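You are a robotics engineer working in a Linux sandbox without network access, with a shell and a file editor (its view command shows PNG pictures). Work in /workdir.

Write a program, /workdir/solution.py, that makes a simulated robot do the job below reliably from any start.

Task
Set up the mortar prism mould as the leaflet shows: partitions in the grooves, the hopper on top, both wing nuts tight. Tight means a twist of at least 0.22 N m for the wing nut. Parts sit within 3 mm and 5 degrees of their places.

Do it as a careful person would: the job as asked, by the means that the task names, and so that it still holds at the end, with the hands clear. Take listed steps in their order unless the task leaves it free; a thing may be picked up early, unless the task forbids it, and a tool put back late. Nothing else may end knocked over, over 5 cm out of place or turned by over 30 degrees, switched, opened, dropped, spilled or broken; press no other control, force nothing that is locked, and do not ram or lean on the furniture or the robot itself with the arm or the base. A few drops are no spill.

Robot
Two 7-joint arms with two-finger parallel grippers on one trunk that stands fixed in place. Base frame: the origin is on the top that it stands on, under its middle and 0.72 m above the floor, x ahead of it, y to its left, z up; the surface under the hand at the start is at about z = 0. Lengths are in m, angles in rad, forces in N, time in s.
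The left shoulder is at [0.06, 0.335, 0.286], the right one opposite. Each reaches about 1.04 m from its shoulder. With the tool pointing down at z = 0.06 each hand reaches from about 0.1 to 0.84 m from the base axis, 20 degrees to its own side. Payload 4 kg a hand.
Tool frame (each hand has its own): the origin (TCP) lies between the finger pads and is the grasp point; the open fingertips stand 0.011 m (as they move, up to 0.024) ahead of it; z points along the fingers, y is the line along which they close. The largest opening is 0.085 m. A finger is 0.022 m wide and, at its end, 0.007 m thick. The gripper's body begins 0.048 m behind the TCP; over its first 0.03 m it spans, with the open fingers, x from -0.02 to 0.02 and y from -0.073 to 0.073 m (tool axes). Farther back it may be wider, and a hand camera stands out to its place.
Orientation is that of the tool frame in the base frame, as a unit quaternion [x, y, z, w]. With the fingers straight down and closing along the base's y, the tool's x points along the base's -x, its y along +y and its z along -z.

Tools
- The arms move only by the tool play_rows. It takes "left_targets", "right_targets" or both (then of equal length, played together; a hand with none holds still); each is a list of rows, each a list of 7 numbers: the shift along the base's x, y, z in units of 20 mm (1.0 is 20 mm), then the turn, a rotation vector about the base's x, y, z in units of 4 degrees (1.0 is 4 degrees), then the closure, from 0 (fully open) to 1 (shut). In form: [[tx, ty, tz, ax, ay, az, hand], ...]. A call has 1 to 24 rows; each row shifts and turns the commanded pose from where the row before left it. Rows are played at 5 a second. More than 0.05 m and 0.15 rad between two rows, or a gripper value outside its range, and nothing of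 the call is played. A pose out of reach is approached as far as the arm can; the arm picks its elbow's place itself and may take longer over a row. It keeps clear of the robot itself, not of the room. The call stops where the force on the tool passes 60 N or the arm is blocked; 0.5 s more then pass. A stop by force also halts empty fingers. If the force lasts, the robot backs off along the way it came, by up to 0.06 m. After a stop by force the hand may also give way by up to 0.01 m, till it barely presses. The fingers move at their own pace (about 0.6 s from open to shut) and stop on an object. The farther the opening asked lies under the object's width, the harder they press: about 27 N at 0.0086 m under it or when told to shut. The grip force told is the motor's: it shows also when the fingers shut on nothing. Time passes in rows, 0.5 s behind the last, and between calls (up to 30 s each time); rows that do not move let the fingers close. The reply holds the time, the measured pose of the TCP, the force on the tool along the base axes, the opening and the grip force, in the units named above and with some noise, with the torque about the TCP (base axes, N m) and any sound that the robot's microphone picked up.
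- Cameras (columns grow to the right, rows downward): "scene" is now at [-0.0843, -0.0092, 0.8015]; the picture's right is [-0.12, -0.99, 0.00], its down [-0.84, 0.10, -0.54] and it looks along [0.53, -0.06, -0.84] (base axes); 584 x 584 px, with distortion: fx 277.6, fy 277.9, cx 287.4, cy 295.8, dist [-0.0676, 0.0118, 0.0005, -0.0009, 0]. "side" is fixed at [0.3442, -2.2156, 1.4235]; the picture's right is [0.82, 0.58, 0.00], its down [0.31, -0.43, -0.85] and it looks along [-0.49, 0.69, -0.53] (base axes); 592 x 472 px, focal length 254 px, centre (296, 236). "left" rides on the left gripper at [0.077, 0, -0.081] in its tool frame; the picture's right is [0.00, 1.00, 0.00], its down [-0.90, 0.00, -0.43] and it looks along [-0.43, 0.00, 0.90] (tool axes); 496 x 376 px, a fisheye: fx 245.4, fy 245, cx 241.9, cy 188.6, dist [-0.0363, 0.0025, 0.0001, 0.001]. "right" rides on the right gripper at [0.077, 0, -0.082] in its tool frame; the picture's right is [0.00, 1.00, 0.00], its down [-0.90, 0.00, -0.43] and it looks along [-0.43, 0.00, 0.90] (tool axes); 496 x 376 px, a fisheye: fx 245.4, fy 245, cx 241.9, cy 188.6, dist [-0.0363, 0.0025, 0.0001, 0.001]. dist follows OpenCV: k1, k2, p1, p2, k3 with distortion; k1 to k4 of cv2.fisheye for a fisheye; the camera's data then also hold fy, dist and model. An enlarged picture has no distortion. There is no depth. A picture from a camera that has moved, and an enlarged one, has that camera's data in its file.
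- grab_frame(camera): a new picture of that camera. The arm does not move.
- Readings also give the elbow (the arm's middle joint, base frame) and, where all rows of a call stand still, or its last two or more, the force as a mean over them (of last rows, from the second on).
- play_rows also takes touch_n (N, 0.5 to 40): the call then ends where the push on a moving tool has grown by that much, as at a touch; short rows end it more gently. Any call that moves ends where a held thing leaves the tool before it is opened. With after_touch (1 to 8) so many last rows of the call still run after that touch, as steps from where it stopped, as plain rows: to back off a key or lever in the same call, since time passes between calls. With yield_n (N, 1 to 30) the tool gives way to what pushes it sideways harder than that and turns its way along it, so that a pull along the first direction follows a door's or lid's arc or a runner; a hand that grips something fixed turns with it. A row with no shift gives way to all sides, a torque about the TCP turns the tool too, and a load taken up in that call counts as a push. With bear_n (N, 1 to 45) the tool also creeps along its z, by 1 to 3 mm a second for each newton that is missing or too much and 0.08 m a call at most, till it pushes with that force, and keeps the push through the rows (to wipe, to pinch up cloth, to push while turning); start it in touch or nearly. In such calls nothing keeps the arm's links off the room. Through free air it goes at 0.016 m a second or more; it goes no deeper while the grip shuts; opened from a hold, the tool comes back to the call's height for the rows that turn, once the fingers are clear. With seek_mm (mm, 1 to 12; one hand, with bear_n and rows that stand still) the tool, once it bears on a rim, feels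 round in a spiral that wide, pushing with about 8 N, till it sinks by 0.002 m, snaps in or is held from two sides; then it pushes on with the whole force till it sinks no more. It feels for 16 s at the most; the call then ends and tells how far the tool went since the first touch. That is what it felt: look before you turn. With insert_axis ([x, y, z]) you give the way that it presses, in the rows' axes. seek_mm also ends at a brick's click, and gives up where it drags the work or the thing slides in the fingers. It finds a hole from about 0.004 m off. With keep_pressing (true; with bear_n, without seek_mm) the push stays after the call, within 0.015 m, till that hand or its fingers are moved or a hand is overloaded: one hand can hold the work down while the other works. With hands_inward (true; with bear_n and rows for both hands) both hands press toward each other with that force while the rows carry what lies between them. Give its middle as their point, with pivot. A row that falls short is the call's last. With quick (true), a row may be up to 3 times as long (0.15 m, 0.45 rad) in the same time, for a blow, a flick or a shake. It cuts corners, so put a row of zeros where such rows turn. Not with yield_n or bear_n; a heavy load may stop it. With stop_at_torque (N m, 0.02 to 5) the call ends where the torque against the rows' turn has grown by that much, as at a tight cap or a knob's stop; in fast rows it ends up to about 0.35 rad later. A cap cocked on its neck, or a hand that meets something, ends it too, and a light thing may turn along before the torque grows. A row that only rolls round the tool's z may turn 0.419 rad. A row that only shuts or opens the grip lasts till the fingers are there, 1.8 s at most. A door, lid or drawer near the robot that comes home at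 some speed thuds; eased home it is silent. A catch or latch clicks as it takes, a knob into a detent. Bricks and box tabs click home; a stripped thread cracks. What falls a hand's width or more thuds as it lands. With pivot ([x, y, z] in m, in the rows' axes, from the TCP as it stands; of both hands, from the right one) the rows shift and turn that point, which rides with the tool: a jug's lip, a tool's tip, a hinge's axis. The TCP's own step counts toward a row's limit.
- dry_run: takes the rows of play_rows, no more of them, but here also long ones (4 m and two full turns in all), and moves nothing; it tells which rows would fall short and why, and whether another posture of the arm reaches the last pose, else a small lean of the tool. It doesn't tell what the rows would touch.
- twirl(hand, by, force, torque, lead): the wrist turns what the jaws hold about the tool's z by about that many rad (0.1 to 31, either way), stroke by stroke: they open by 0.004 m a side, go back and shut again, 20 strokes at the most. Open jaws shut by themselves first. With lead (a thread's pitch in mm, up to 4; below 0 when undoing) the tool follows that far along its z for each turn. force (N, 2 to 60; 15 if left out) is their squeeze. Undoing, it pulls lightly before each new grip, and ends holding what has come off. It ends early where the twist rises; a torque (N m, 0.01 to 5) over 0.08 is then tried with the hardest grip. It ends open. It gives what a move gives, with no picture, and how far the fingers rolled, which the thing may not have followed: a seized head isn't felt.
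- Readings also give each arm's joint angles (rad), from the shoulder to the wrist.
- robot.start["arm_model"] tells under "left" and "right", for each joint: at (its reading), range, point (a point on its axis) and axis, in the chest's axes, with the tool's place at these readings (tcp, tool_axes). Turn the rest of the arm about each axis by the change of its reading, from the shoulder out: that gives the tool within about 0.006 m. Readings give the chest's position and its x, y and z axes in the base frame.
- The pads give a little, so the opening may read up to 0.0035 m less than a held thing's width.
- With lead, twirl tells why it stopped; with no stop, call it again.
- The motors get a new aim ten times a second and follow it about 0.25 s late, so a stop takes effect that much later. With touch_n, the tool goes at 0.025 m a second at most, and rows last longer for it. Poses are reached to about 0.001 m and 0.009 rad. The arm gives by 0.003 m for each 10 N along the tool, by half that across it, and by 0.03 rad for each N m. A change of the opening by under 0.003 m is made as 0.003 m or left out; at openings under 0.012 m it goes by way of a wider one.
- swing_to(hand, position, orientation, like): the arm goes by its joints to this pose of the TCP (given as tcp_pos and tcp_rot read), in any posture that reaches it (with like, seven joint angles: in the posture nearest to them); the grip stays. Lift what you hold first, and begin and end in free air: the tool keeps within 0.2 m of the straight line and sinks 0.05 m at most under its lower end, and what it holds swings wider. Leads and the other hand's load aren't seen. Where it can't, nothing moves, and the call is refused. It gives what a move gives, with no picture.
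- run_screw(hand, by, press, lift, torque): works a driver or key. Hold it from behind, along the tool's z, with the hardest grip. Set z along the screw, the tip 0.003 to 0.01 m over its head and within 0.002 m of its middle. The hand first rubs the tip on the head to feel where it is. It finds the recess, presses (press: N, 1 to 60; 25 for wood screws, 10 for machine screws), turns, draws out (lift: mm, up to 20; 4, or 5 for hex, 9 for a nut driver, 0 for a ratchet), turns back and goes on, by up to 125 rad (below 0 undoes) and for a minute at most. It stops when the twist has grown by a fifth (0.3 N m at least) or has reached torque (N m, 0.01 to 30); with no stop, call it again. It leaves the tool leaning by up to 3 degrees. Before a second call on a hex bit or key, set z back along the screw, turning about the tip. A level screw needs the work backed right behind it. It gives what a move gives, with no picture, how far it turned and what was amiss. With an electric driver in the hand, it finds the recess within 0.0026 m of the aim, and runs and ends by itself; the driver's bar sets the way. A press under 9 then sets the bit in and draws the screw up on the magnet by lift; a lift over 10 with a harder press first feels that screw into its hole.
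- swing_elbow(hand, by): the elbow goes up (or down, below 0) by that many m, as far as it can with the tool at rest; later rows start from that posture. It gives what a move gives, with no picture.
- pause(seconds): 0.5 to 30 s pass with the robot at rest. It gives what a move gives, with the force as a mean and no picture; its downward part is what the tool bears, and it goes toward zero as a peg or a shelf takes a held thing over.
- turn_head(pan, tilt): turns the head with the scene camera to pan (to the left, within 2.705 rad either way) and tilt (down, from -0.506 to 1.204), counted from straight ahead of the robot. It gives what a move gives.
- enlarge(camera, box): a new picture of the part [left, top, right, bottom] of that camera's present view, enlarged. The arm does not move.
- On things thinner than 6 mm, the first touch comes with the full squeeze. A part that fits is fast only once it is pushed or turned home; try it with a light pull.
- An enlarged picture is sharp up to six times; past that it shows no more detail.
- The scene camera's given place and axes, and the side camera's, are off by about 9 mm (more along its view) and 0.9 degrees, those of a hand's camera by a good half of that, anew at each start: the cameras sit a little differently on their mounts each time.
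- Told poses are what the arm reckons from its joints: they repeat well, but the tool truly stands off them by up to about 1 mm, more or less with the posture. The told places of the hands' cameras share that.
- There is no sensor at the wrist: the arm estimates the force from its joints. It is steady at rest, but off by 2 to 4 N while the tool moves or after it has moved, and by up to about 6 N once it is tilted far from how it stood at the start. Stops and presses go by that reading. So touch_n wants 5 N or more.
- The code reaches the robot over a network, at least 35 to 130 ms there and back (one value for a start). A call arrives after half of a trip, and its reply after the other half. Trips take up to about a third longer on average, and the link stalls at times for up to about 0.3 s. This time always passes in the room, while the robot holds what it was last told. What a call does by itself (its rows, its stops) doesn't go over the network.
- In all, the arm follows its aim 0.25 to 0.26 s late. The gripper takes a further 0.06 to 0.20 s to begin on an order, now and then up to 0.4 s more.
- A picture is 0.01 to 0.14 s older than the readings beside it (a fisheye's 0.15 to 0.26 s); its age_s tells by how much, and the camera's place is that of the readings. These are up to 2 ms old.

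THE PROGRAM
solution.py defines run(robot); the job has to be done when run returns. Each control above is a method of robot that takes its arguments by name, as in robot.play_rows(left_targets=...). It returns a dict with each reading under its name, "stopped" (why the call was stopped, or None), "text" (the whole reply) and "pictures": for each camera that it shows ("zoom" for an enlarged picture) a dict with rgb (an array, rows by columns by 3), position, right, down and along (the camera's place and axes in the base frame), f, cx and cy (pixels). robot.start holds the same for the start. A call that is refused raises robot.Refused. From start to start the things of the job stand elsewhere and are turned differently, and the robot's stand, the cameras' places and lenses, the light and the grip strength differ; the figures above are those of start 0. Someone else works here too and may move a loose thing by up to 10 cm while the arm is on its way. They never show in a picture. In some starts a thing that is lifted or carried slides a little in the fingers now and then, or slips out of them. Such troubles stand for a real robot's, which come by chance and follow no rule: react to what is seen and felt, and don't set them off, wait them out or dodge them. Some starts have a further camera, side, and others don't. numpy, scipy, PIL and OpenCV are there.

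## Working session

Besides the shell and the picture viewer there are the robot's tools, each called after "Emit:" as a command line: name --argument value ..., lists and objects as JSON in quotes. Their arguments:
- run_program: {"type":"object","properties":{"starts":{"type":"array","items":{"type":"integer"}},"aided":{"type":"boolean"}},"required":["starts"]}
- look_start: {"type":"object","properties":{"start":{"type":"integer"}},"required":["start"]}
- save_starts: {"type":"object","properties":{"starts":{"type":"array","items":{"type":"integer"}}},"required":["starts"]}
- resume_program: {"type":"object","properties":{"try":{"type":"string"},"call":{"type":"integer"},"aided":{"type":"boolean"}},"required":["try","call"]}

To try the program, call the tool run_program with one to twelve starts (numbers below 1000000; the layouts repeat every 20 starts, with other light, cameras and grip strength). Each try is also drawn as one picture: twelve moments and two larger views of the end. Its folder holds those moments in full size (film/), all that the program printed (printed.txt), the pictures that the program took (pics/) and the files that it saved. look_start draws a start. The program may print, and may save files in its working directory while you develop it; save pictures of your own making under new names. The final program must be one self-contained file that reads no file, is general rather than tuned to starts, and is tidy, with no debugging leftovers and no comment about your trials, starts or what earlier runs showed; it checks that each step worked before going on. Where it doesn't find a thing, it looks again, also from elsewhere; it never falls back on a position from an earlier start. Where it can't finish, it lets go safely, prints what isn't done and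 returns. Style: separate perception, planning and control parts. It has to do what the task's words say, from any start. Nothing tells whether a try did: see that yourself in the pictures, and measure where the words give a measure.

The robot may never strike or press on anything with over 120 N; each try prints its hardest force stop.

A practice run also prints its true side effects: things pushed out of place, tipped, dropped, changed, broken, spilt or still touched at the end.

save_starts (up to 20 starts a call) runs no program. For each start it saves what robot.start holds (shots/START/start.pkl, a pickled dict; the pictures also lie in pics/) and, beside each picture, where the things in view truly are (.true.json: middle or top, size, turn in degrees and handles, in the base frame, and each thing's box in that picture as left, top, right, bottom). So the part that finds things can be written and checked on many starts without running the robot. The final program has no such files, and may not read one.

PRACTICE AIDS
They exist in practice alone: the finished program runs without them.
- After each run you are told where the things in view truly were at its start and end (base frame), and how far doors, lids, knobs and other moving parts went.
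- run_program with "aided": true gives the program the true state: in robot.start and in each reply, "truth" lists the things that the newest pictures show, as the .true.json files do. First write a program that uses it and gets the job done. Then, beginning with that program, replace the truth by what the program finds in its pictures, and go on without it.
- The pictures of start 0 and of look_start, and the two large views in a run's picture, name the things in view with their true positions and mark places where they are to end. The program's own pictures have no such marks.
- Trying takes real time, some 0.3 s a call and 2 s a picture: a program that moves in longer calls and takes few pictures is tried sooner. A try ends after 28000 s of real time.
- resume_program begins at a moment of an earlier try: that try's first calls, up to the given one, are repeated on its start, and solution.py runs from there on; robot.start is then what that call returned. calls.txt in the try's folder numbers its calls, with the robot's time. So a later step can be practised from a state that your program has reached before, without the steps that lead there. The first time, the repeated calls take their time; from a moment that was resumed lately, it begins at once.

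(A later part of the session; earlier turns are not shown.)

Emit:
run_program --starts '[428,436,437,438,439,440,441,442,443,444,445,446]'

```text
start 428: the program ran to its end; ended at 1529 s after 946 calls; force stops 0; side effects: none; picture: runs/077_start428/film.png
truly, at the start (base frame, m): partition plate middle [0.381, 0.374, 0.02], turned 152.0 degrees; partition plate middle [0.337, 0.293, 0.025], turned 1.0 degrees; partition plate middle [0.338, 0.23, 0.025], turned 0.0 degrees; partition plate middle [0.338, 0.186, 0.025], turned 0.0 degrees; grooved end plate middle [0.338, 0.142, 0.025], turned -90.0 degrees; grooved end plate middle [0.338, 0.098, 0.025], turned -90.0 degrees; filling hopper middle [0.38, -0.373, 0.014], turned 5.0 degrees; clamp sleeve middle [0.448, -0.081, 0.013], turned -98.0 degrees; clamp sleeve middle [0.49, 0.18, 0.013], turned -31.0 degrees; wing nut middle [0.503, 0.003, 0.009], turned 148.0 degrees; wing nut middle [0.46, -0.234, 0.009], turned -20.0 degrees; leaflet middle [0.647, -0.042, 0.133], turned -90.0 degrees
truly, at the end (base frame, m): partition plate middle [0.409, -0.094, 0.032], turned 90.0 degrees; partition plate middle [0.258, -0.093, 0.032], turned -90.0 degrees; partition plate middle [0.308, -0.092, 0.032], turned -90.0 degrees; partition plate middle [0.359, -0.092, 0.032], turned -90.0 degrees; grooved end plate middle [0.334, -0.005, 0.032], turned 90.0 degrees; grooved end plate middle [0.333, -0.179, 0.032], turned -90.0 degrees; filling hopper middle [0.333, -0.091, 0.066], turned 90.0 degrees; clamp sleeve middle [0.334, -0.22, 0.071], turned -99.0 degrees; clamp sleeve middle [0.334, 0.035, 0.071], turned -79.0 degrees; wing nut middle [0.333, -0.22, 0.096], turned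 170.0 degrees; wing nut middle [0.333, 0.036, 0.097], turned -45.0 degrees; steel roller middle [0.295, -0.555, 0.021], turned -90.0 degrees; steel roller middle [0.295, -0.617, 0.021], turned -90.0 degrees; steel roller middle [0.451, -0.555, 0.021], turned -90.0 degrees; steel roller middle [0.451, -0.617, 0.021], turned -90.0 degrees; steel roller middle [0.295, -0.679, 0.021], turned -90.0 degrees
Setback: the wing nut slipped out of the jaws.
Setback: the wing nut slipped out of the jaws.
Setback: the jaws do not close on the wing nut as planned.
The mould is set up and both wing nuts are tight.

start 436: the program ran to its end; ended at 1354 s after 839 calls; force stops 0; side effects: none; picture: runs/077_start436/film.png
truly, at the start (base frame, m): partition plate middle [0.448, 0.221, 0.02], turned 86.0 degrees; partition plate middle [0.338, 0.274, 0.025], turned 0.0 degrees; partition plate middle [0.338, 0.23, 0.025], turned 0.0 degrees; partition plate middle [0.338, 0.186, 0.025], turned 0.0 degrees; grooved end plate middle [0.296, 0.396, 0.02], turned -67.0 degrees; grooved end plate middle [0.338, 0.098, 0.025], turned -90.0 degrees; filling hopper middle [0.277, -0.342, 0.014], turned -4.0 degrees; clamp sleeve middle [0.508, 0.132, 0.013], turned -16.0 degrees; clamp sleeve middle [0.464, -0.066, 0.013], turned -103.0 degrees; wing nut middle [0.516, 0.028, 0.009], turned 78.0 degrees; wing nut middle [0.455, -0.13, 0.009], turned 67.0 degrees; leaflet middle [0.647, -0.042, 0.133], turned -90.0 degrees
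truly, at the end (base frame, m): partition plate middle [0.409, -0.091, 0.032], turned 90.0 degrees; partition plate middle [0.258, -0.092, 0.032], turned -90.0 degrees; partition plate middle [0.309, -0.092, 0.032], turned -90.0 degrees; partition plate middle [0.359, -0.091, 0.032], turned -90.0 degrees; grooved end plate middle [0.334, -0.005, 0.032], turned 90.0 degrees; grooved end plate middle [0.334, -0.178, 0.032], turned -90.0 degrees; filling hopper middle [0.334, -0.092, 0.066], turned 90.0 degrees; clamp sleeve middle [0.334, 0.036, 0.071], turned -16.0 degrees; clamp sleeve middle [0.333, -0.22, 0.071], turned -104.0 degrees; wing nut middle [0.333, 0.036, 0.097], turned -135.0 degrees; wing nut middle [0.333, -0.22, 0.096], turned -159.0 degrees; steel roller middle [0.295, -0.555, 0.021], turned -90.0 degrees; steel roller middle [0.295, -0.617, 0.021], turned -90.0 degrees; steel roller middle [0.451, -0.555, 0.021], turned -90.0 degrees; steel roller middle [0.451, -0.617, 0.021], turned -90.0 degrees; steel roller middle [0.295, -0.679, 0.021], turned -90.0 degrees
Setback: the wing nut slipped out of the jaws.
The mould is set up and both wing nuts are tight.

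start 437: the program ran to its end; ended at 1217 s after 714 calls; force stops 0; side effects: none; picture: runs/077_start437/film.png
truly, at the start (base frame, m): partition plate middle [0.51, 0.283, 0.02], turned 101.0 degrees; partition plate middle [0.338, 0.324, 0.025], turned 0.0 degrees; partition plate middle [0.418, 0.428, 0.02], turned -30.0 degrees; partition plate middle [0.3, 0.261, 0.025], turned -179.0 degrees; grooved end plate middle [0.338, 0.192, 0.025], turned -90.0 degrees; grooved end plate middle [0.338, 0.148, 0.025], turned -90.0 degrees; filling hopper middle [0.35, -0.35, 0.014], turned -171.0 degrees; clamp sleeve middle [0.508, 0.167, 0.013], turned -65.0 degrees; clamp sleeve middle [0.489, -0.011, 0.013], turned -70.0 degrees; wing nut middle [0.455, 0.071, 0.009], turned 21.0 degrees; wing nut middle [0.459, -0.101, 0.009], turned -28.0 degrees; leaflet middle [0.647, 0.047, 0.133], turned -91.0 degrees
truly, at the end (base frame, m): partition plate middle [0.408, -0.042, 0.032], turned 90.0 degrees; partition plate middle [0.258, -0.043, 0.032], turned -90.0 degrees; partition plate middle [0.308, -0.043, 0.032], turned -90.0 degrees; partition plate middle [0.358, -0.041, 0.032], turned 90.0 degrees; grooved end plate middle [0.333, 0.045, 0.032], turned 90.0 degrees; grooved end plate middle [0.333, -0.129, 0.032], turned -90.0 degrees; filling hopper middle [0.334, -0.042, 0.066], turned -90.0 degrees; clamp sleeve middle [0.334, 0.085, 0.071], turned -66.0 degrees; clamp sleeve middle [0.334, -0.17, 0.071], turned -72.0 degrees; wing nut middle [0.333, 0.086, 0.097], turned -136.0 degrees; wing nut middle [0.333, -0.17, 0.096], turned -153.0 degrees; steel roller middle [0.295, -0.505, 0.021], turned -90.0 degrees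; steel roller middle [0.295, -0.567, 0.021], turned -90.0 degrees; steel roller middle [0.451, -0.505, 0.021], turned -90.0 degrees; steel roller middle [0.451, -0.567, 0.021], turned -90.0 degrees; steel roller middle [0.295, -0.629, 0.021], turned -90.0 degrees
The mould is set up and both wing nuts are tight.

start 438: the program ran to its end; ended at 1345 s after 805 calls; force stops 0; side effects: none; picture: runs/077_start438/film.png
truly, at the start (base frame, m): partition plate middle [0.337, 0.567, 0.005], turned 1.0 degrees; partition plate middle [0.333, 0.496, 0.025], turned -2.0 degrees; partition plate middle [0.341, 0.407, 0.025], turned -1.0 degrees; partition plate middle [0.152, 0.495, 0.02], turned 165.0 degrees; grooved end plate middle [0.338, 0.342, 0.025], turned -90.0 degrees; grooved end plate middle [0.338, 0.298, 0.025], turned -90.0 degrees; filling hopper middle [0.274, -0.172, 0.014], turned 5.0 degrees; clamp sleeve middle [0.435, -0.05, 0.013], turned -130.0 degrees; clamp sleeve middle [0.492, 0.179, 0.013], turned -175.0 degrees; wing nut middle [0.479, 0.267, 0.009], turned 145.0 degrees; wing nut middle [0.501, 0.051, 0.009], turned -32.0 degrees; leaflet middle [0.647, 0.158, 0.133], turned -90.0 degrees
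truly, at the end (base frame, m): partition plate middle [0.358, 0.108, 0.032], turned 90.0 degrees; partition plate middle [0.258, 0.108, 0.032], turned -90.0 degrees; partition plate middle [0.308, 0.107, 0.032], turned -90.0 degrees; partition plate middle [0.409, 0.11, 0.032], turned 90.0 degrees; grooved end plate middle [0.334, 0.195, 0.032], turned 91.0 degrees; grooved end plate middle [0.334, 0.021, 0.032], turned -90.0 degrees; filling hopper middle [0.332, 0.109, 0.066], turned 90.0 degrees; clamp sleeve middle [0.332, -0.021, 0.071], turned -130.0 degrees; clamp sleeve middle [0.334, 0.235, 0.071], turned -175.0 degrees; wing nut middle [0.333, 0.236, 0.096], turned 164.0 degrees; wing nut middle [0.333, -0.02, 0.096], turned -45.0 degrees; steel roller middle [0.295, -0.355, 0.021], turned -90.0 degrees; steel roller middle [0.295, -0.417, 0.021], turned -90.0 degrees; steel roller middle [0.451, -0.355, 0.021], turned -90.0 degrees; steel roller middle [0.451, -0.417, 0.021], turned -90.0 degrees; steel roller middle [0.295, -0.479, 0.021], turned -90.0 degrees
The mould is set up and both wing nuts are tight.

start 439: the program ran to its end; ended at 1269 s after 788 calls; force stops 0; side effects: none; picture: runs/077_start439/film.png
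truly, at the start (base frame, m): partition plate middle [0.164, 0.559, 0.02], turned -165.0 degrees; partition plate middle [0.338, 0.474, 0.025], turned 0.0 degrees; partition plate middle [0.338, 0.43, 0.025], turned 0.0 degrees; partition plate middle [0.338, 0.386, 0.025], turned 0.0 degrees; grooved end plate middle [0.463, 0.46, 0.02], turned 0.0 degrees; grooved end plate middle [0.338, 0.298, 0.025], turned -90.0 degrees; filling hopper middle [0.377, -0.183, 0.014], turned 12.0 degrees; clamp sleeve middle [0.475, 0.204, 0.013], turned 167.0 degrees; clamp sleeve middle [0.478, 0.309, 0.013], turned 133.0 degrees; wing nut middle [0.498, -0.037, 0.009], turned -135.0 degrees; wing nut middle [0.496, 0.048, 0.013], turned -27.0 degrees; leaflet middle [0.651, 0.118, 0.133], turned -89.0 degrees
truly, at the end (base frame, m): partition plate middle [0.408, 0.11, 0.032], turned 90.0 degrees; partition plate middle [0.359, 0.107, 0.032], turned -90.0 degrees; partition plate middle [0.309, 0.108, 0.032], turned -90.0 degrees; partition plate middle [0.259, 0.107, 0.032], turned -90.0 degrees; grooved end plate middle [0.334, 0.195, 0.032], turned 91.0 degrees; grooved end plate middle [0.334, 0.021, 0.032], turned -90.0 degrees; filling hopper middle [0.334, 0.108, 0.066], turned 90.0 degrees; clamp sleeve middle [0.334, 0.236, 0.071], turned 167.0 degrees; clamp sleeve middle [0.334, -0.021, 0.071], turned 105.0 degrees; wing nut middle [0.333, -0.02, 0.096], turned -146.0 degrees; wing nut middle [0.333, 0.236, 0.097], turned 45.0 degrees; steel roller middle [0.295, -0.355, 0.021], turned -90.0 degrees; steel roller middle [0.295, -0.417, 0.021], turned -90.0 degrees; steel roller middle [0.451, -0.355, 0.021], turned -90.0 degrees; steel roller middle [0.451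, -0.417, 0.021], turned -90.0 degrees; steel roller middle [0.295, -0.479, 0.021], turned -90.0 degrees
Setback: the jaws do not close on the sleeve as planned.
The mould is set up and both wing nuts are tight.

start 440: the program ran to its end; ended at 2002 s after 903 calls; force stops 0; side effects: none; picture: runs/077_start440/film.png
truly, at the start (base frame, m): partition plate middle [0.338, 0.318, 0.025], turned 0.0 degrees; partition plate middle [0.421, 0.373, 0.02], turned -10.0 degrees; partition plate middle [0.338, 0.23, 0.025], turned 0.0 degrees; partition plate middle [0.338, 0.186, 0.025], turned 0.0 degrees; grooved end plate middle [0.404, 0.274, 0.026], turned 91.0 degrees; grooved end plate middle [0.338, 0.098, 0.025], turned -90.0 degrees; filling hopper middle [0.473, -0.386, 0.014], turned -14.0 degrees; clamp sleeve middle [0.455, -0.232, 0.013], turned 68.0 degrees; clamp sleeve middle [0.456, -0.111, 0.013], turned 67.0 degrees; wing nut middle [0.477, -0.035, 0.009], turned 162.0 degrees; wing nut middle [0.502, -0.119, 0.009], turned 96.0 degrees; leaflet middle [0.64, -0.04, 0.133], turned -87.0 degrees
truly, at the end (base frame, m): partition plate middle [0.258, -0.092, 0.032], turned -90.0 degrees; partition plate middle [0.408, -0.092, 0.032], turned -90.0 degrees; partition plate middle [0.309, -0.091, 0.032], turned -90.0 degrees; partition plate middle [0.358, -0.091, 0.032], turned -90.0 degrees; grooved end plate middle [0.334, -0.005, 0.032], turned 90.0 degrees; grooved end plate middle [0.333, -0.178, 0.032], turned -90.0 degrees; filling hopper middle [0.333, -0.092, 0.066], turned 90.0 degrees; clamp sleeve middle [0.332, -0.22, 0.071], turned 69.0 degrees; clamp sleeve middle [0.334, 0.036, 0.071],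 turned 97.0 degrees; wing nut middle [0.333, 0.036, 0.096], turned -159.0 degrees; wing nut middle [0.333, -0.22, 0.097], turned -90.0 degrees; steel roller middle [0.295, -0.555, 0.021], turned -90.0 degrees; steel roller middle [0.295, -0.617, 0.021], turned -90.0 degrees; steel roller middle [0.451, -0.555, 0.021], turned -90.0 degrees; steel roller middle [0.451, -0.617, 0.021], turned -90.0 degrees; steel roller middle [0.295, -0.679, 0.021], turned -90.0 degrees
The mould is set up and both wing nuts are tight.

start 441: the program ran to its end; ended at 1474 s after 772 calls; force stops 0; side effects: none; picture: runs/077_start441/film.png
truly, at the start (base frame, m): partition plate middle [0.288, 0.318, 0.025], turned 0.0 degrees; partition plate middle [0.221, 0.254, 0.025], turned -14.0 degrees; partition plate middle [0.223, 0.391, 0.02], turned -163.0 degrees; partition plate middle [0.419, 0.209, 0.023], turned -16.0 degrees; grooved end plate middle [0.288, 0.142, 0.025], turned -90.0 degrees; grooved end plate middle [0.288, 0.098, 0.025], turned -90.0 degrees; filling hopper middle [0.356, -0.428, 0.014], turned 176.0 degrees; clamp sleeve middle [0.41, 0.149, 0.013], turned 68.0 degrees; clamp sleeve middle [0.456, 0.129, 0.013], turned -154.0 degrees; wing nut middle [0.432, 0.003, 0.009], turned 96.0 degrees; wing nut middle [0.439, -0.069, 0.009], turned -108.0 degrees; leaflet middle [0.597, -0.042, 0.133], turned -90.0 degrees
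truly, at the end (base frame, m): partition plate middle [0.258, -0.092, 0.032], turned -90.0 degrees; partition plate middle [0.308, -0.093, 0.032], turned 90.0 degrees; partition plate middle [0.358, -0.093, 0.032], turned 90.0 degrees; partition plate middle [0.208, -0.093, 0.032], turned -90.0 degrees; grooved end plate middle [0.282, -0.005, 0.032], turned 90.0 degrees; grooved end plate middle [0.283, -0.179, 0.032], turned -90.0 degrees; filling hopper middle [0.283, -0.092, 0.066], turned -90.0 degrees; clamp sleeve middle [0.283, -0.22, 0.071], turned 38.0 degrees; clamp sleeve middle [0.283, 0.035, 0.071], turned 175.0 degrees; wing nut middle [0.283, 0.036, 0.096], turned -121.0 degrees; wing nut middle [0.283, -0.22, 0.097], turned -93.0 degrees; steel roller middle [0.245, -0.555, 0.021], turned -90.0 degrees; steel roller middle [0.245, -0.617, 0.021], turned -90.0 degrees; steel roller middle [0.401, -0.555, 0.021], turned -90.0 degrees; steel roller middle [0.401, -0.617, 0.021], turned -90.0 degrees; steel roller middle [0.245, -0.679, 0.021], turned -90.0 degrees
The mould is set up and both wing nuts are tight.

start 442: the program ran to its end; ended at 1272 s after 751 calls; force stops 0; side effects: none; picture: runs/077_start442/film.png
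truly, at the start (base frame, m): partition plate middle [0.39, 0.392, 0.02], turned 168.0 degrees; partition plate middle [0.518, 0.228, 0.02], turned -91.0 degrees; partition plate middle [0.338, 0.23, 0.025], turned 0.0 degrees; partition plate middle [0.338, 0.186, 0.025], turned 0.0 degrees; grooved end plate middle [0.338, 0.142, 0.025], turned -90.0 degrees; grooved end plate middle [0.338, 0.098, 0.025], turned -90.0 degrees; filling hopper middle [0.352, -0.32, 0.014], turned -3.0 degrees; clamp sleeve middle [0.446, -0.208, 0.013], turned 89.0 degrees; clamp sleeve middle [0.45, -0.09, 0.013], turned 137.0 degrees; wing nut middle [0.462, 0.064, 0.009], turned -98.0 degrees; wing nut middle [0.452, -0.025, 0.009], turned -73.0 degrees; leaflet middle [0.644, -0.101, 0.133], turned -89.0 degrees
truly, at the end (base frame, m): partition plate middle [0.409, -0.092, 0.032], turned 90.0 degrees; partition plate middle [0.359, -0.092, 0.032], turned -90.0 degrees; partition plate middle [0.258, -0.093, 0.032], turned -90.0 degrees; partition plate middle [0.308, -0.093, 0.032], turned -90.0 degrees; grooved end plate middle [0.334, -0.005, 0.032], turned 91.0 degrees; grooved end plate middle [0.334, -0.179, 0.032], turned -90.0 degrees; filling hopper middle [0.334, -0.091, 0.066], turned 90.0 degrees; clamp sleeve middle [0.334, 0.036, 0.071], turned 119.0 degrees; clamp sleeve middle [0.334, -0.22, 0.071], turned 136.0 degrees; wing nut middle [0.333, 0.036, 0.097], turned -135.0 degrees; wing nut middle [0.333, -0.22, 0.096], turned -163.0 degrees; steel roller middle [0.295, -0.555, 0.021], turned -90.0 degrees; steel roller middle [0.295, -0.617, 0.021], turned -90.0 degrees; steel roller middle [0.451, -0.555, 0.021], turned -90.0 degrees; steel roller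 middle [0.451, -0.617, 0.021], turned -90.0 degrees; steel roller middle [0.295, -0.679, 0.021], turned -90.0 degrees
Setback: the jaws do not close on the hopper as planned.
The mould is set up and both wing nuts are tight.

start 443: the program ran to its end; ended at 1569 s after 848 calls; force stops 0; side effects: none; picture: runs/077_start443/film.png
truly, at the start (base frame, m): partition plate middle [0.267, 0.381, 0.02], turned -149.0 degrees; partition plate middle [0.288, 0.274, 0.025], turned 0.0 degrees; partition plate middle [0.442, 0.299, 0.02], turned 101.0 degrees; partition plate middle [0.288, 0.186, 0.025], turned 0.0 degrees; grooved end plate middle [0.242, 0.065, 0.02], turned -93.0 degrees; grooved end plate middle [0.288, 0.098, 0.025], turned -90.0 degrees; filling hopper middle [0.427, -0.37, 0.014], turned 179.0 degrees; clamp sleeve middle [0.461, -0.089, 0.013], turned -61.0 degrees; clamp sleeve middle [0.443, 0.146, 0.013], turned -80.0 degrees; wing nut middle [0.429, 0.016, 0.009], turned -10.0 degrees; wing nut middle [0.398, -0.177, 0.009], turned 79.0 degrees; leaflet middle [0.597, -0.042, 0.133], turned -90.0 degrees
truly, at the end (base frame, m): partition plate middle [0.359, -0.092, 0.032], turned -90.0 degrees; partition plate middle [0.258, -0.091, 0.032], turned -90.0 degrees; partition plate middle [0.308, -0.093, 0.032], turned 90.0 degrees; partition plate middle [0.208, -0.092, 0.032], turned -90.0 degrees; grooved end plate middle [0.284, -0.005, 0.032], turned 90.0 degrees; grooved end plate middle [0.283, -0.179, 0.032], turned -90.0 degrees; filling hopper middle [0.282, -0.092, 0.066], turned -90.0 degrees; clamp sleeve middle [0.282, -0.22, 0.071], turned -61.0 degrees; clamp sleeve middle [0.283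, 0.036, 0.071], turned -110.0 degrees; wing nut middle [0.283, -0.22, 0.097], turned -180.0 degrees; wing nut middle [0.283, 0.036, 0.096], turned 146.0 degrees; steel roller middle [0.245, -0.555, 0.021], turned -90.0 degrees; steel roller middle [0.245, -0.617, 0.021], turned -90.0 degrees; steel roller middle [0.401, -0.555, 0.021], turned -90.0 degrees; steel roller middle [0.401, -0.617, 0.021], turned -90.0 degrees; steel roller middle [0.245, -0.679, 0.021], turned -90.0 degrees
The mould is set up and both wing nuts are tight.

start 444: the program ran to its end; ended at 1372 s after 772 calls; force stops 0; side effects: none; picture: runs/077_start444/film.png
truly, at the start (base frame, m): partition plate middle [0.354, 0.401, 0.02], turned -30.0 degrees; partition plate middle [0.337, 0.308, 0.025], turned 11.0 degrees; partition plate middle [0.49, 0.143, 0.02], turned -68.0 degrees; partition plate middle [0.338, 0.186, 0.025], turned 0.0 degrees; grooved end plate middle [0.338, 0.142, 0.025], turned -90.0 degrees; grooved end plate middle [0.338, 0.098, 0.025], turned -90.0 degrees; filling hopper middle [0.319, -0.387, 0.014], turned 16.0 degrees; clamp sleeve middle [0.505, -0.231, 0.013], turned -78.0 degrees; clamp sleeve middle [0.452, -0.077, 0.013], turned 144.0 degrees; wing nut middle [0.459, 0.002, 0.009], turned -42.0 degrees; wing nut middle [0.447, -0.146, 0.009], turned 93.0 degrees; leaflet middle [0.647, -0.042, 0.133], turned -90.0 degrees
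truly, at the end (base frame, m): partition plate middle [0.408, -0.092, 0.032], turned -90.0 degrees; partition plate middle [0.258, -0.092, 0.032], turned 90.0 degrees; partition plate middle [0.359, -0.093, 0.032], turned -90.0 degrees; partition plate middle [0.309, -0.093, 0.032], turned -90.0 degrees; grooved end plate middle [0.333, -0.005, 0.032], turned 90.0 degrees; grooved end plate middle [0.333, -0.179, 0.032], turned -90.0 degrees; filling hopper middle [0.333, -0.092, 0.066], turned 90.0 degrees; clamp sleeve middle [0.334, 0.036, 0.071], turned -48.0 degrees; clamp sleeve middle [0.334, -0.22, 0.071], turned 143.0 degrees; wing nut middle [0.333, 0.036, 0.097], turned -134.0 degrees; wing nut middle [0.333, -0.22, 0.096], turned -178.0 degrees; steel roller middle [0.295, -0.555, 0.021], turned -90.0 degrees; steel roller middle [0.295, -0.617, 0.021], turned -90.0 degrees; steel roller middle [0.451, -0.555, 0.021], turned -90.0 degrees; steel roller middle [0.451, -0.617, 0.021], turned -90.0 degrees; steel roller middle [0.295, -0.679, 0.021], turned -90.0 degrees
The mould is set up and both wing nuts are tight.

start 445: the program ran to its end; ended at 1358 s after 772 calls; force stops 0; side effects: none; picture: runs/077_start445/film.png
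truly, at the start (base frame, m): partition plate middle [0.426, 0.354, 0.02], turned 108.0 degrees; partition plate middle [0.253, 0.275, 0.025], turned -2.0 degrees; partition plate middle [0.271, 0.213, 0.025], turned 174.0 degrees; partition plate middle [0.455, 0.2, 0.023], turned -5.0 degrees; grooved end plate middle [0.463, -0.072, 0.02], turned -176.0 degrees; grooved end plate middle [0.338, 0.098, 0.025], turned -90.0 degrees; filling hopper middle [0.398, -0.375, 0.014], turned -8.0 degrees; clamp sleeve middle [0.505, -0.021, 0.013], turned 177.0 degrees; clamp sleeve middle [0.445, -0.232, 0.013], turned -174.0 degrees; wing nut middle [0.514, 0.043, 0.009], turned 112.0 degrees; wing nut middle [0.497, -0.233, 0.009], turned -112.0 degrees; leaflet middle [0.647, -0.042, 0.133], turned -90.0 degrees; steel roller middle [0.451, -0.555, 0.021], turned -90.0 degrees; steel roller middle [0.295, -0.555, 0.021], turned -90.0 degrees; steel roller middle [0.451, -0.617, 0.021], turned -90.0 degrees
truly, at the end (base frame, m): partition plate middle [0.359, -0.091, 0.032], turned 90.0 degrees; partition plate middle [0.409, -0.093, 0.032], turned 90.0 degrees; partition plate middle [0.308, -0.093, 0.032], turned 90.0 degrees; partition plate middle [0.258, -0.092, 0.032], turned 90.0 degrees; grooved end plate middle [0.334, -0.005, 0.032], turned 91.0 degrees; grooved end plate middle [0.333, -0.179, 0.032], turned -90.0 degrees; filling hopper middle [0.334, -0.092, 0.066], turned 90.0 degrees; clamp sleeve middle [0.334, -0.22, 0.071], turned 147.0 degrees; clamp sleeve middle [0.334, 0.036, 0.071], turned -144.0 degrees; wing nut middle [0.333, 0.036, 0.097], turned -136.0 degrees; wing nut middle [0.333, -0.22, 0.096], turned 160.0 degrees; steel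 roller middle [0.295, -0.555, 0.021], turned -90.0 degrees; steel roller middle [0.295, -0.617, 0.021], turned -90.0 degrees; steel roller middle [0.451, -0.555, 0.021], turned -90.0 degrees; steel roller middle [0.451, -0.617, 0.021], turned -90.0 degrees; steel roller middle [0.295, -0.679, 0.021], turned -90.0 degrees
The mould is set up and both wing nuts are tight.

start 446: the program ran to its end; ended at 4274 s after 2428 calls; force stops 1, the hardest at 60 N; side effects: none; picture: runs/077_start446/film.png
truly, at the start (base frame, m): partition plate middle [0.288, 0.368, 0.025], turned 0.0 degrees; partition plate middle [0.264, 0.444, 0.02], turned 158.0 degrees; partition plate middle [0.457, 0.356, 0.02], turned -111.0 degrees; partition plate middle [0.29, 0.214, 0.025], turned 3.0 degrees; grooved end plate middle [0.33, 0.115, 0.02], turned 90.0 degrees; grooved end plate middle [0.346, 0.147, 0.025], turned 89.0 degrees; filling hopper middle [0.264, -0.324, 0.014], turned 0.0 degrees; clamp sleeve middle [0.417, 0.001, 0.013], turned 7.0 degrees; clamp sleeve middle [0.438, -0.167, 0.013], turned 134.0 degrees; wing nut middle [0.45, 0.067, 0.009], turned -60.0 degrees; wing nut middle [0.328, -0.206, 0.009], turned 168.0 degrees; leaflet middle [0.601, 0.019, 0.133], turned -89.0 degrees
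truly, at the end (base frame, m): partition plate middle [0.208, -0.042, 0.032], turned -90.0 degrees; partition plate middle [0.309, -0.042, 0.032], turned 90.0 degrees; partition plate middle [0.358, -0.04, 0.032], turned -90.0 degrees; partition plate middle [0.258, -0.042, 0.032], turned 90.0 degrees; grooved end plate middle [0.284, 0.045, 0.032], turned 91.0 degrees; grooved end plate middle [0.284, -0.128, 0.032], turned -90.0 degrees; filling hopper middle [0.282, -0.041, 0.066], turned 90.0 degrees; clamp sleeve middle [0.283, -0.17, 0.071], turned 9.0 degrees; clamp sleeve middle [0.282, 0.086, 0.071], turned 165.0 degrees; wing nut middle [0.283, -0.17, 0.097], turned -102.0 degrees; wing nut middle [0.283, 0.086, 0.096], turned 116.0 degrees; steel roller middle [0.245, -0.505, 0.021], turned -90.0 degrees; steel roller middle [0.401, -0.505, 0.021], turned -90.0 degrees; steel roller middle [0.245, -0.567, 0.021], turned -90.0 degrees; steel roller middle [0.401, -0.567, 0.021], turned -90.0 degrees; steel roller middle [0.245, -0.629, 0.021], turned -90.0 degrees
Setback: the base plate does not show clearly.
Setback: the partition does not sit right.
Setback: the partition does not go in.
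Setback: the partition does not go in.
Setback: the partition slipped out of the jaws.
Setback: the partition does not go in.
Setback: the partition does not go in.
Setback: the partition slipped out of the jaws.
Setback: the hopper does not go in.
Setback: a part had to be let go.
Setback: no part for this step can be found and taken.
Setback: the hopper does not go in.
Setback: the sleeve does not sit right.
Setback: the sleeve does not sit right.
Setback: the wing nut does not sit right.
Setback: the wing nut is not where it was seen.
Setback: the wing nut is not where it was seen.
Setback: the wing nut does not go in.
Setback: no part for this step can be found and taken.
Setback: the wing nut does not sit right.
The mould is set up and both wing nuts are tight.
```

```bash
cd /workdir; cmp solution.py dev/final_077.py && echo same; for s in 428 436 437 438 439 440 441 442 443 444 445 446; do echo "== $s"; cat runs/077_start$s/printed.txt; done; grep -n -i "stop" runs/077_start446/calls.txt | grep -vi "stop_at_torque" | head -5 | cut -c1-200
```

```text
same
== 428
Setback: the wing nut slipped out of the jaws.
Setback: the wing nut slipped out of the jaws.
Setback: the jaws do not close on the wing nut as planned.
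The mould is set up and both wing nuts are tight.
== 436
Setback: the wing nut slipped out of the jaws.
The mould is set up and both wing nuts are tight.
== 437
The mould is set up and both wing nuts are tight.
== 438
The mould is set up and both wing nuts are tight.
== 439
Setback: the jaws do not close on the sleeve as planned.
The mould is set up and both wing nuts are tight.
== 440
The mould is set up and both wing nuts are tight.
== 441
The mould is set up and both wing nuts are tight.
== 442
Setback: the jaws do not close on the hopper as planned.
The mould is set up and both wing nuts are tight.
== 443
The mould is set up and both wing nuts are tight.
== 444
The mould is set up and both wing nuts are tight.
== 445
The mould is set up and both wing nuts are tight.
== 446
Setback: the base plate does not show clearly.
Setback: the partition does not sit right.
Setback: the partition does not go in.
Setback: the partition does not go in.
Setback: the partition slipped out of the jaws.
Setback: the partition does not go in.
Setback: the partition does not go in.
Setback: the partition slipped out of the jaws.
Setback: the hopper does not go in.
Setback: a part had to be let go.
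Setback: no part for this step can be found and taken.
Setback: the hopper does not go in.
Setback: the sleeve does not sit right.
Setback: the sleeve does not sit right.
Setback: the wing nut does not sit right.
Setback: the wing nut is not where it was seen.
Setback: the wing nut is not where it was seen.
Setback: the wing nut does not go in.
Setback: no part for this step can be found and taken.
Setback: the wing nut does not sit right.
The mould is set up and both wing nuts are tight.
```

View /workdir/runs/077_start446/film.png

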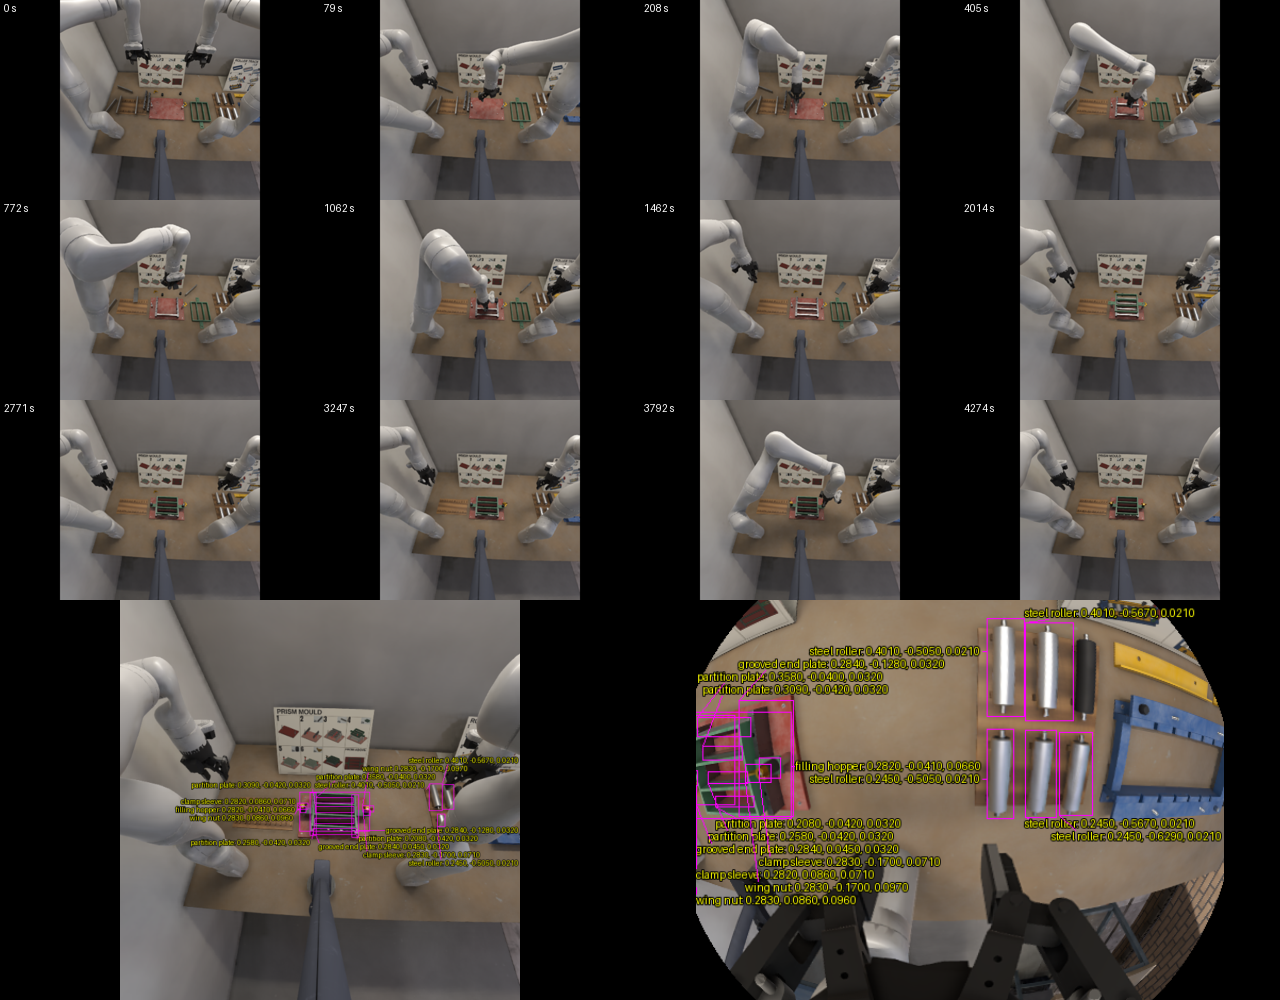

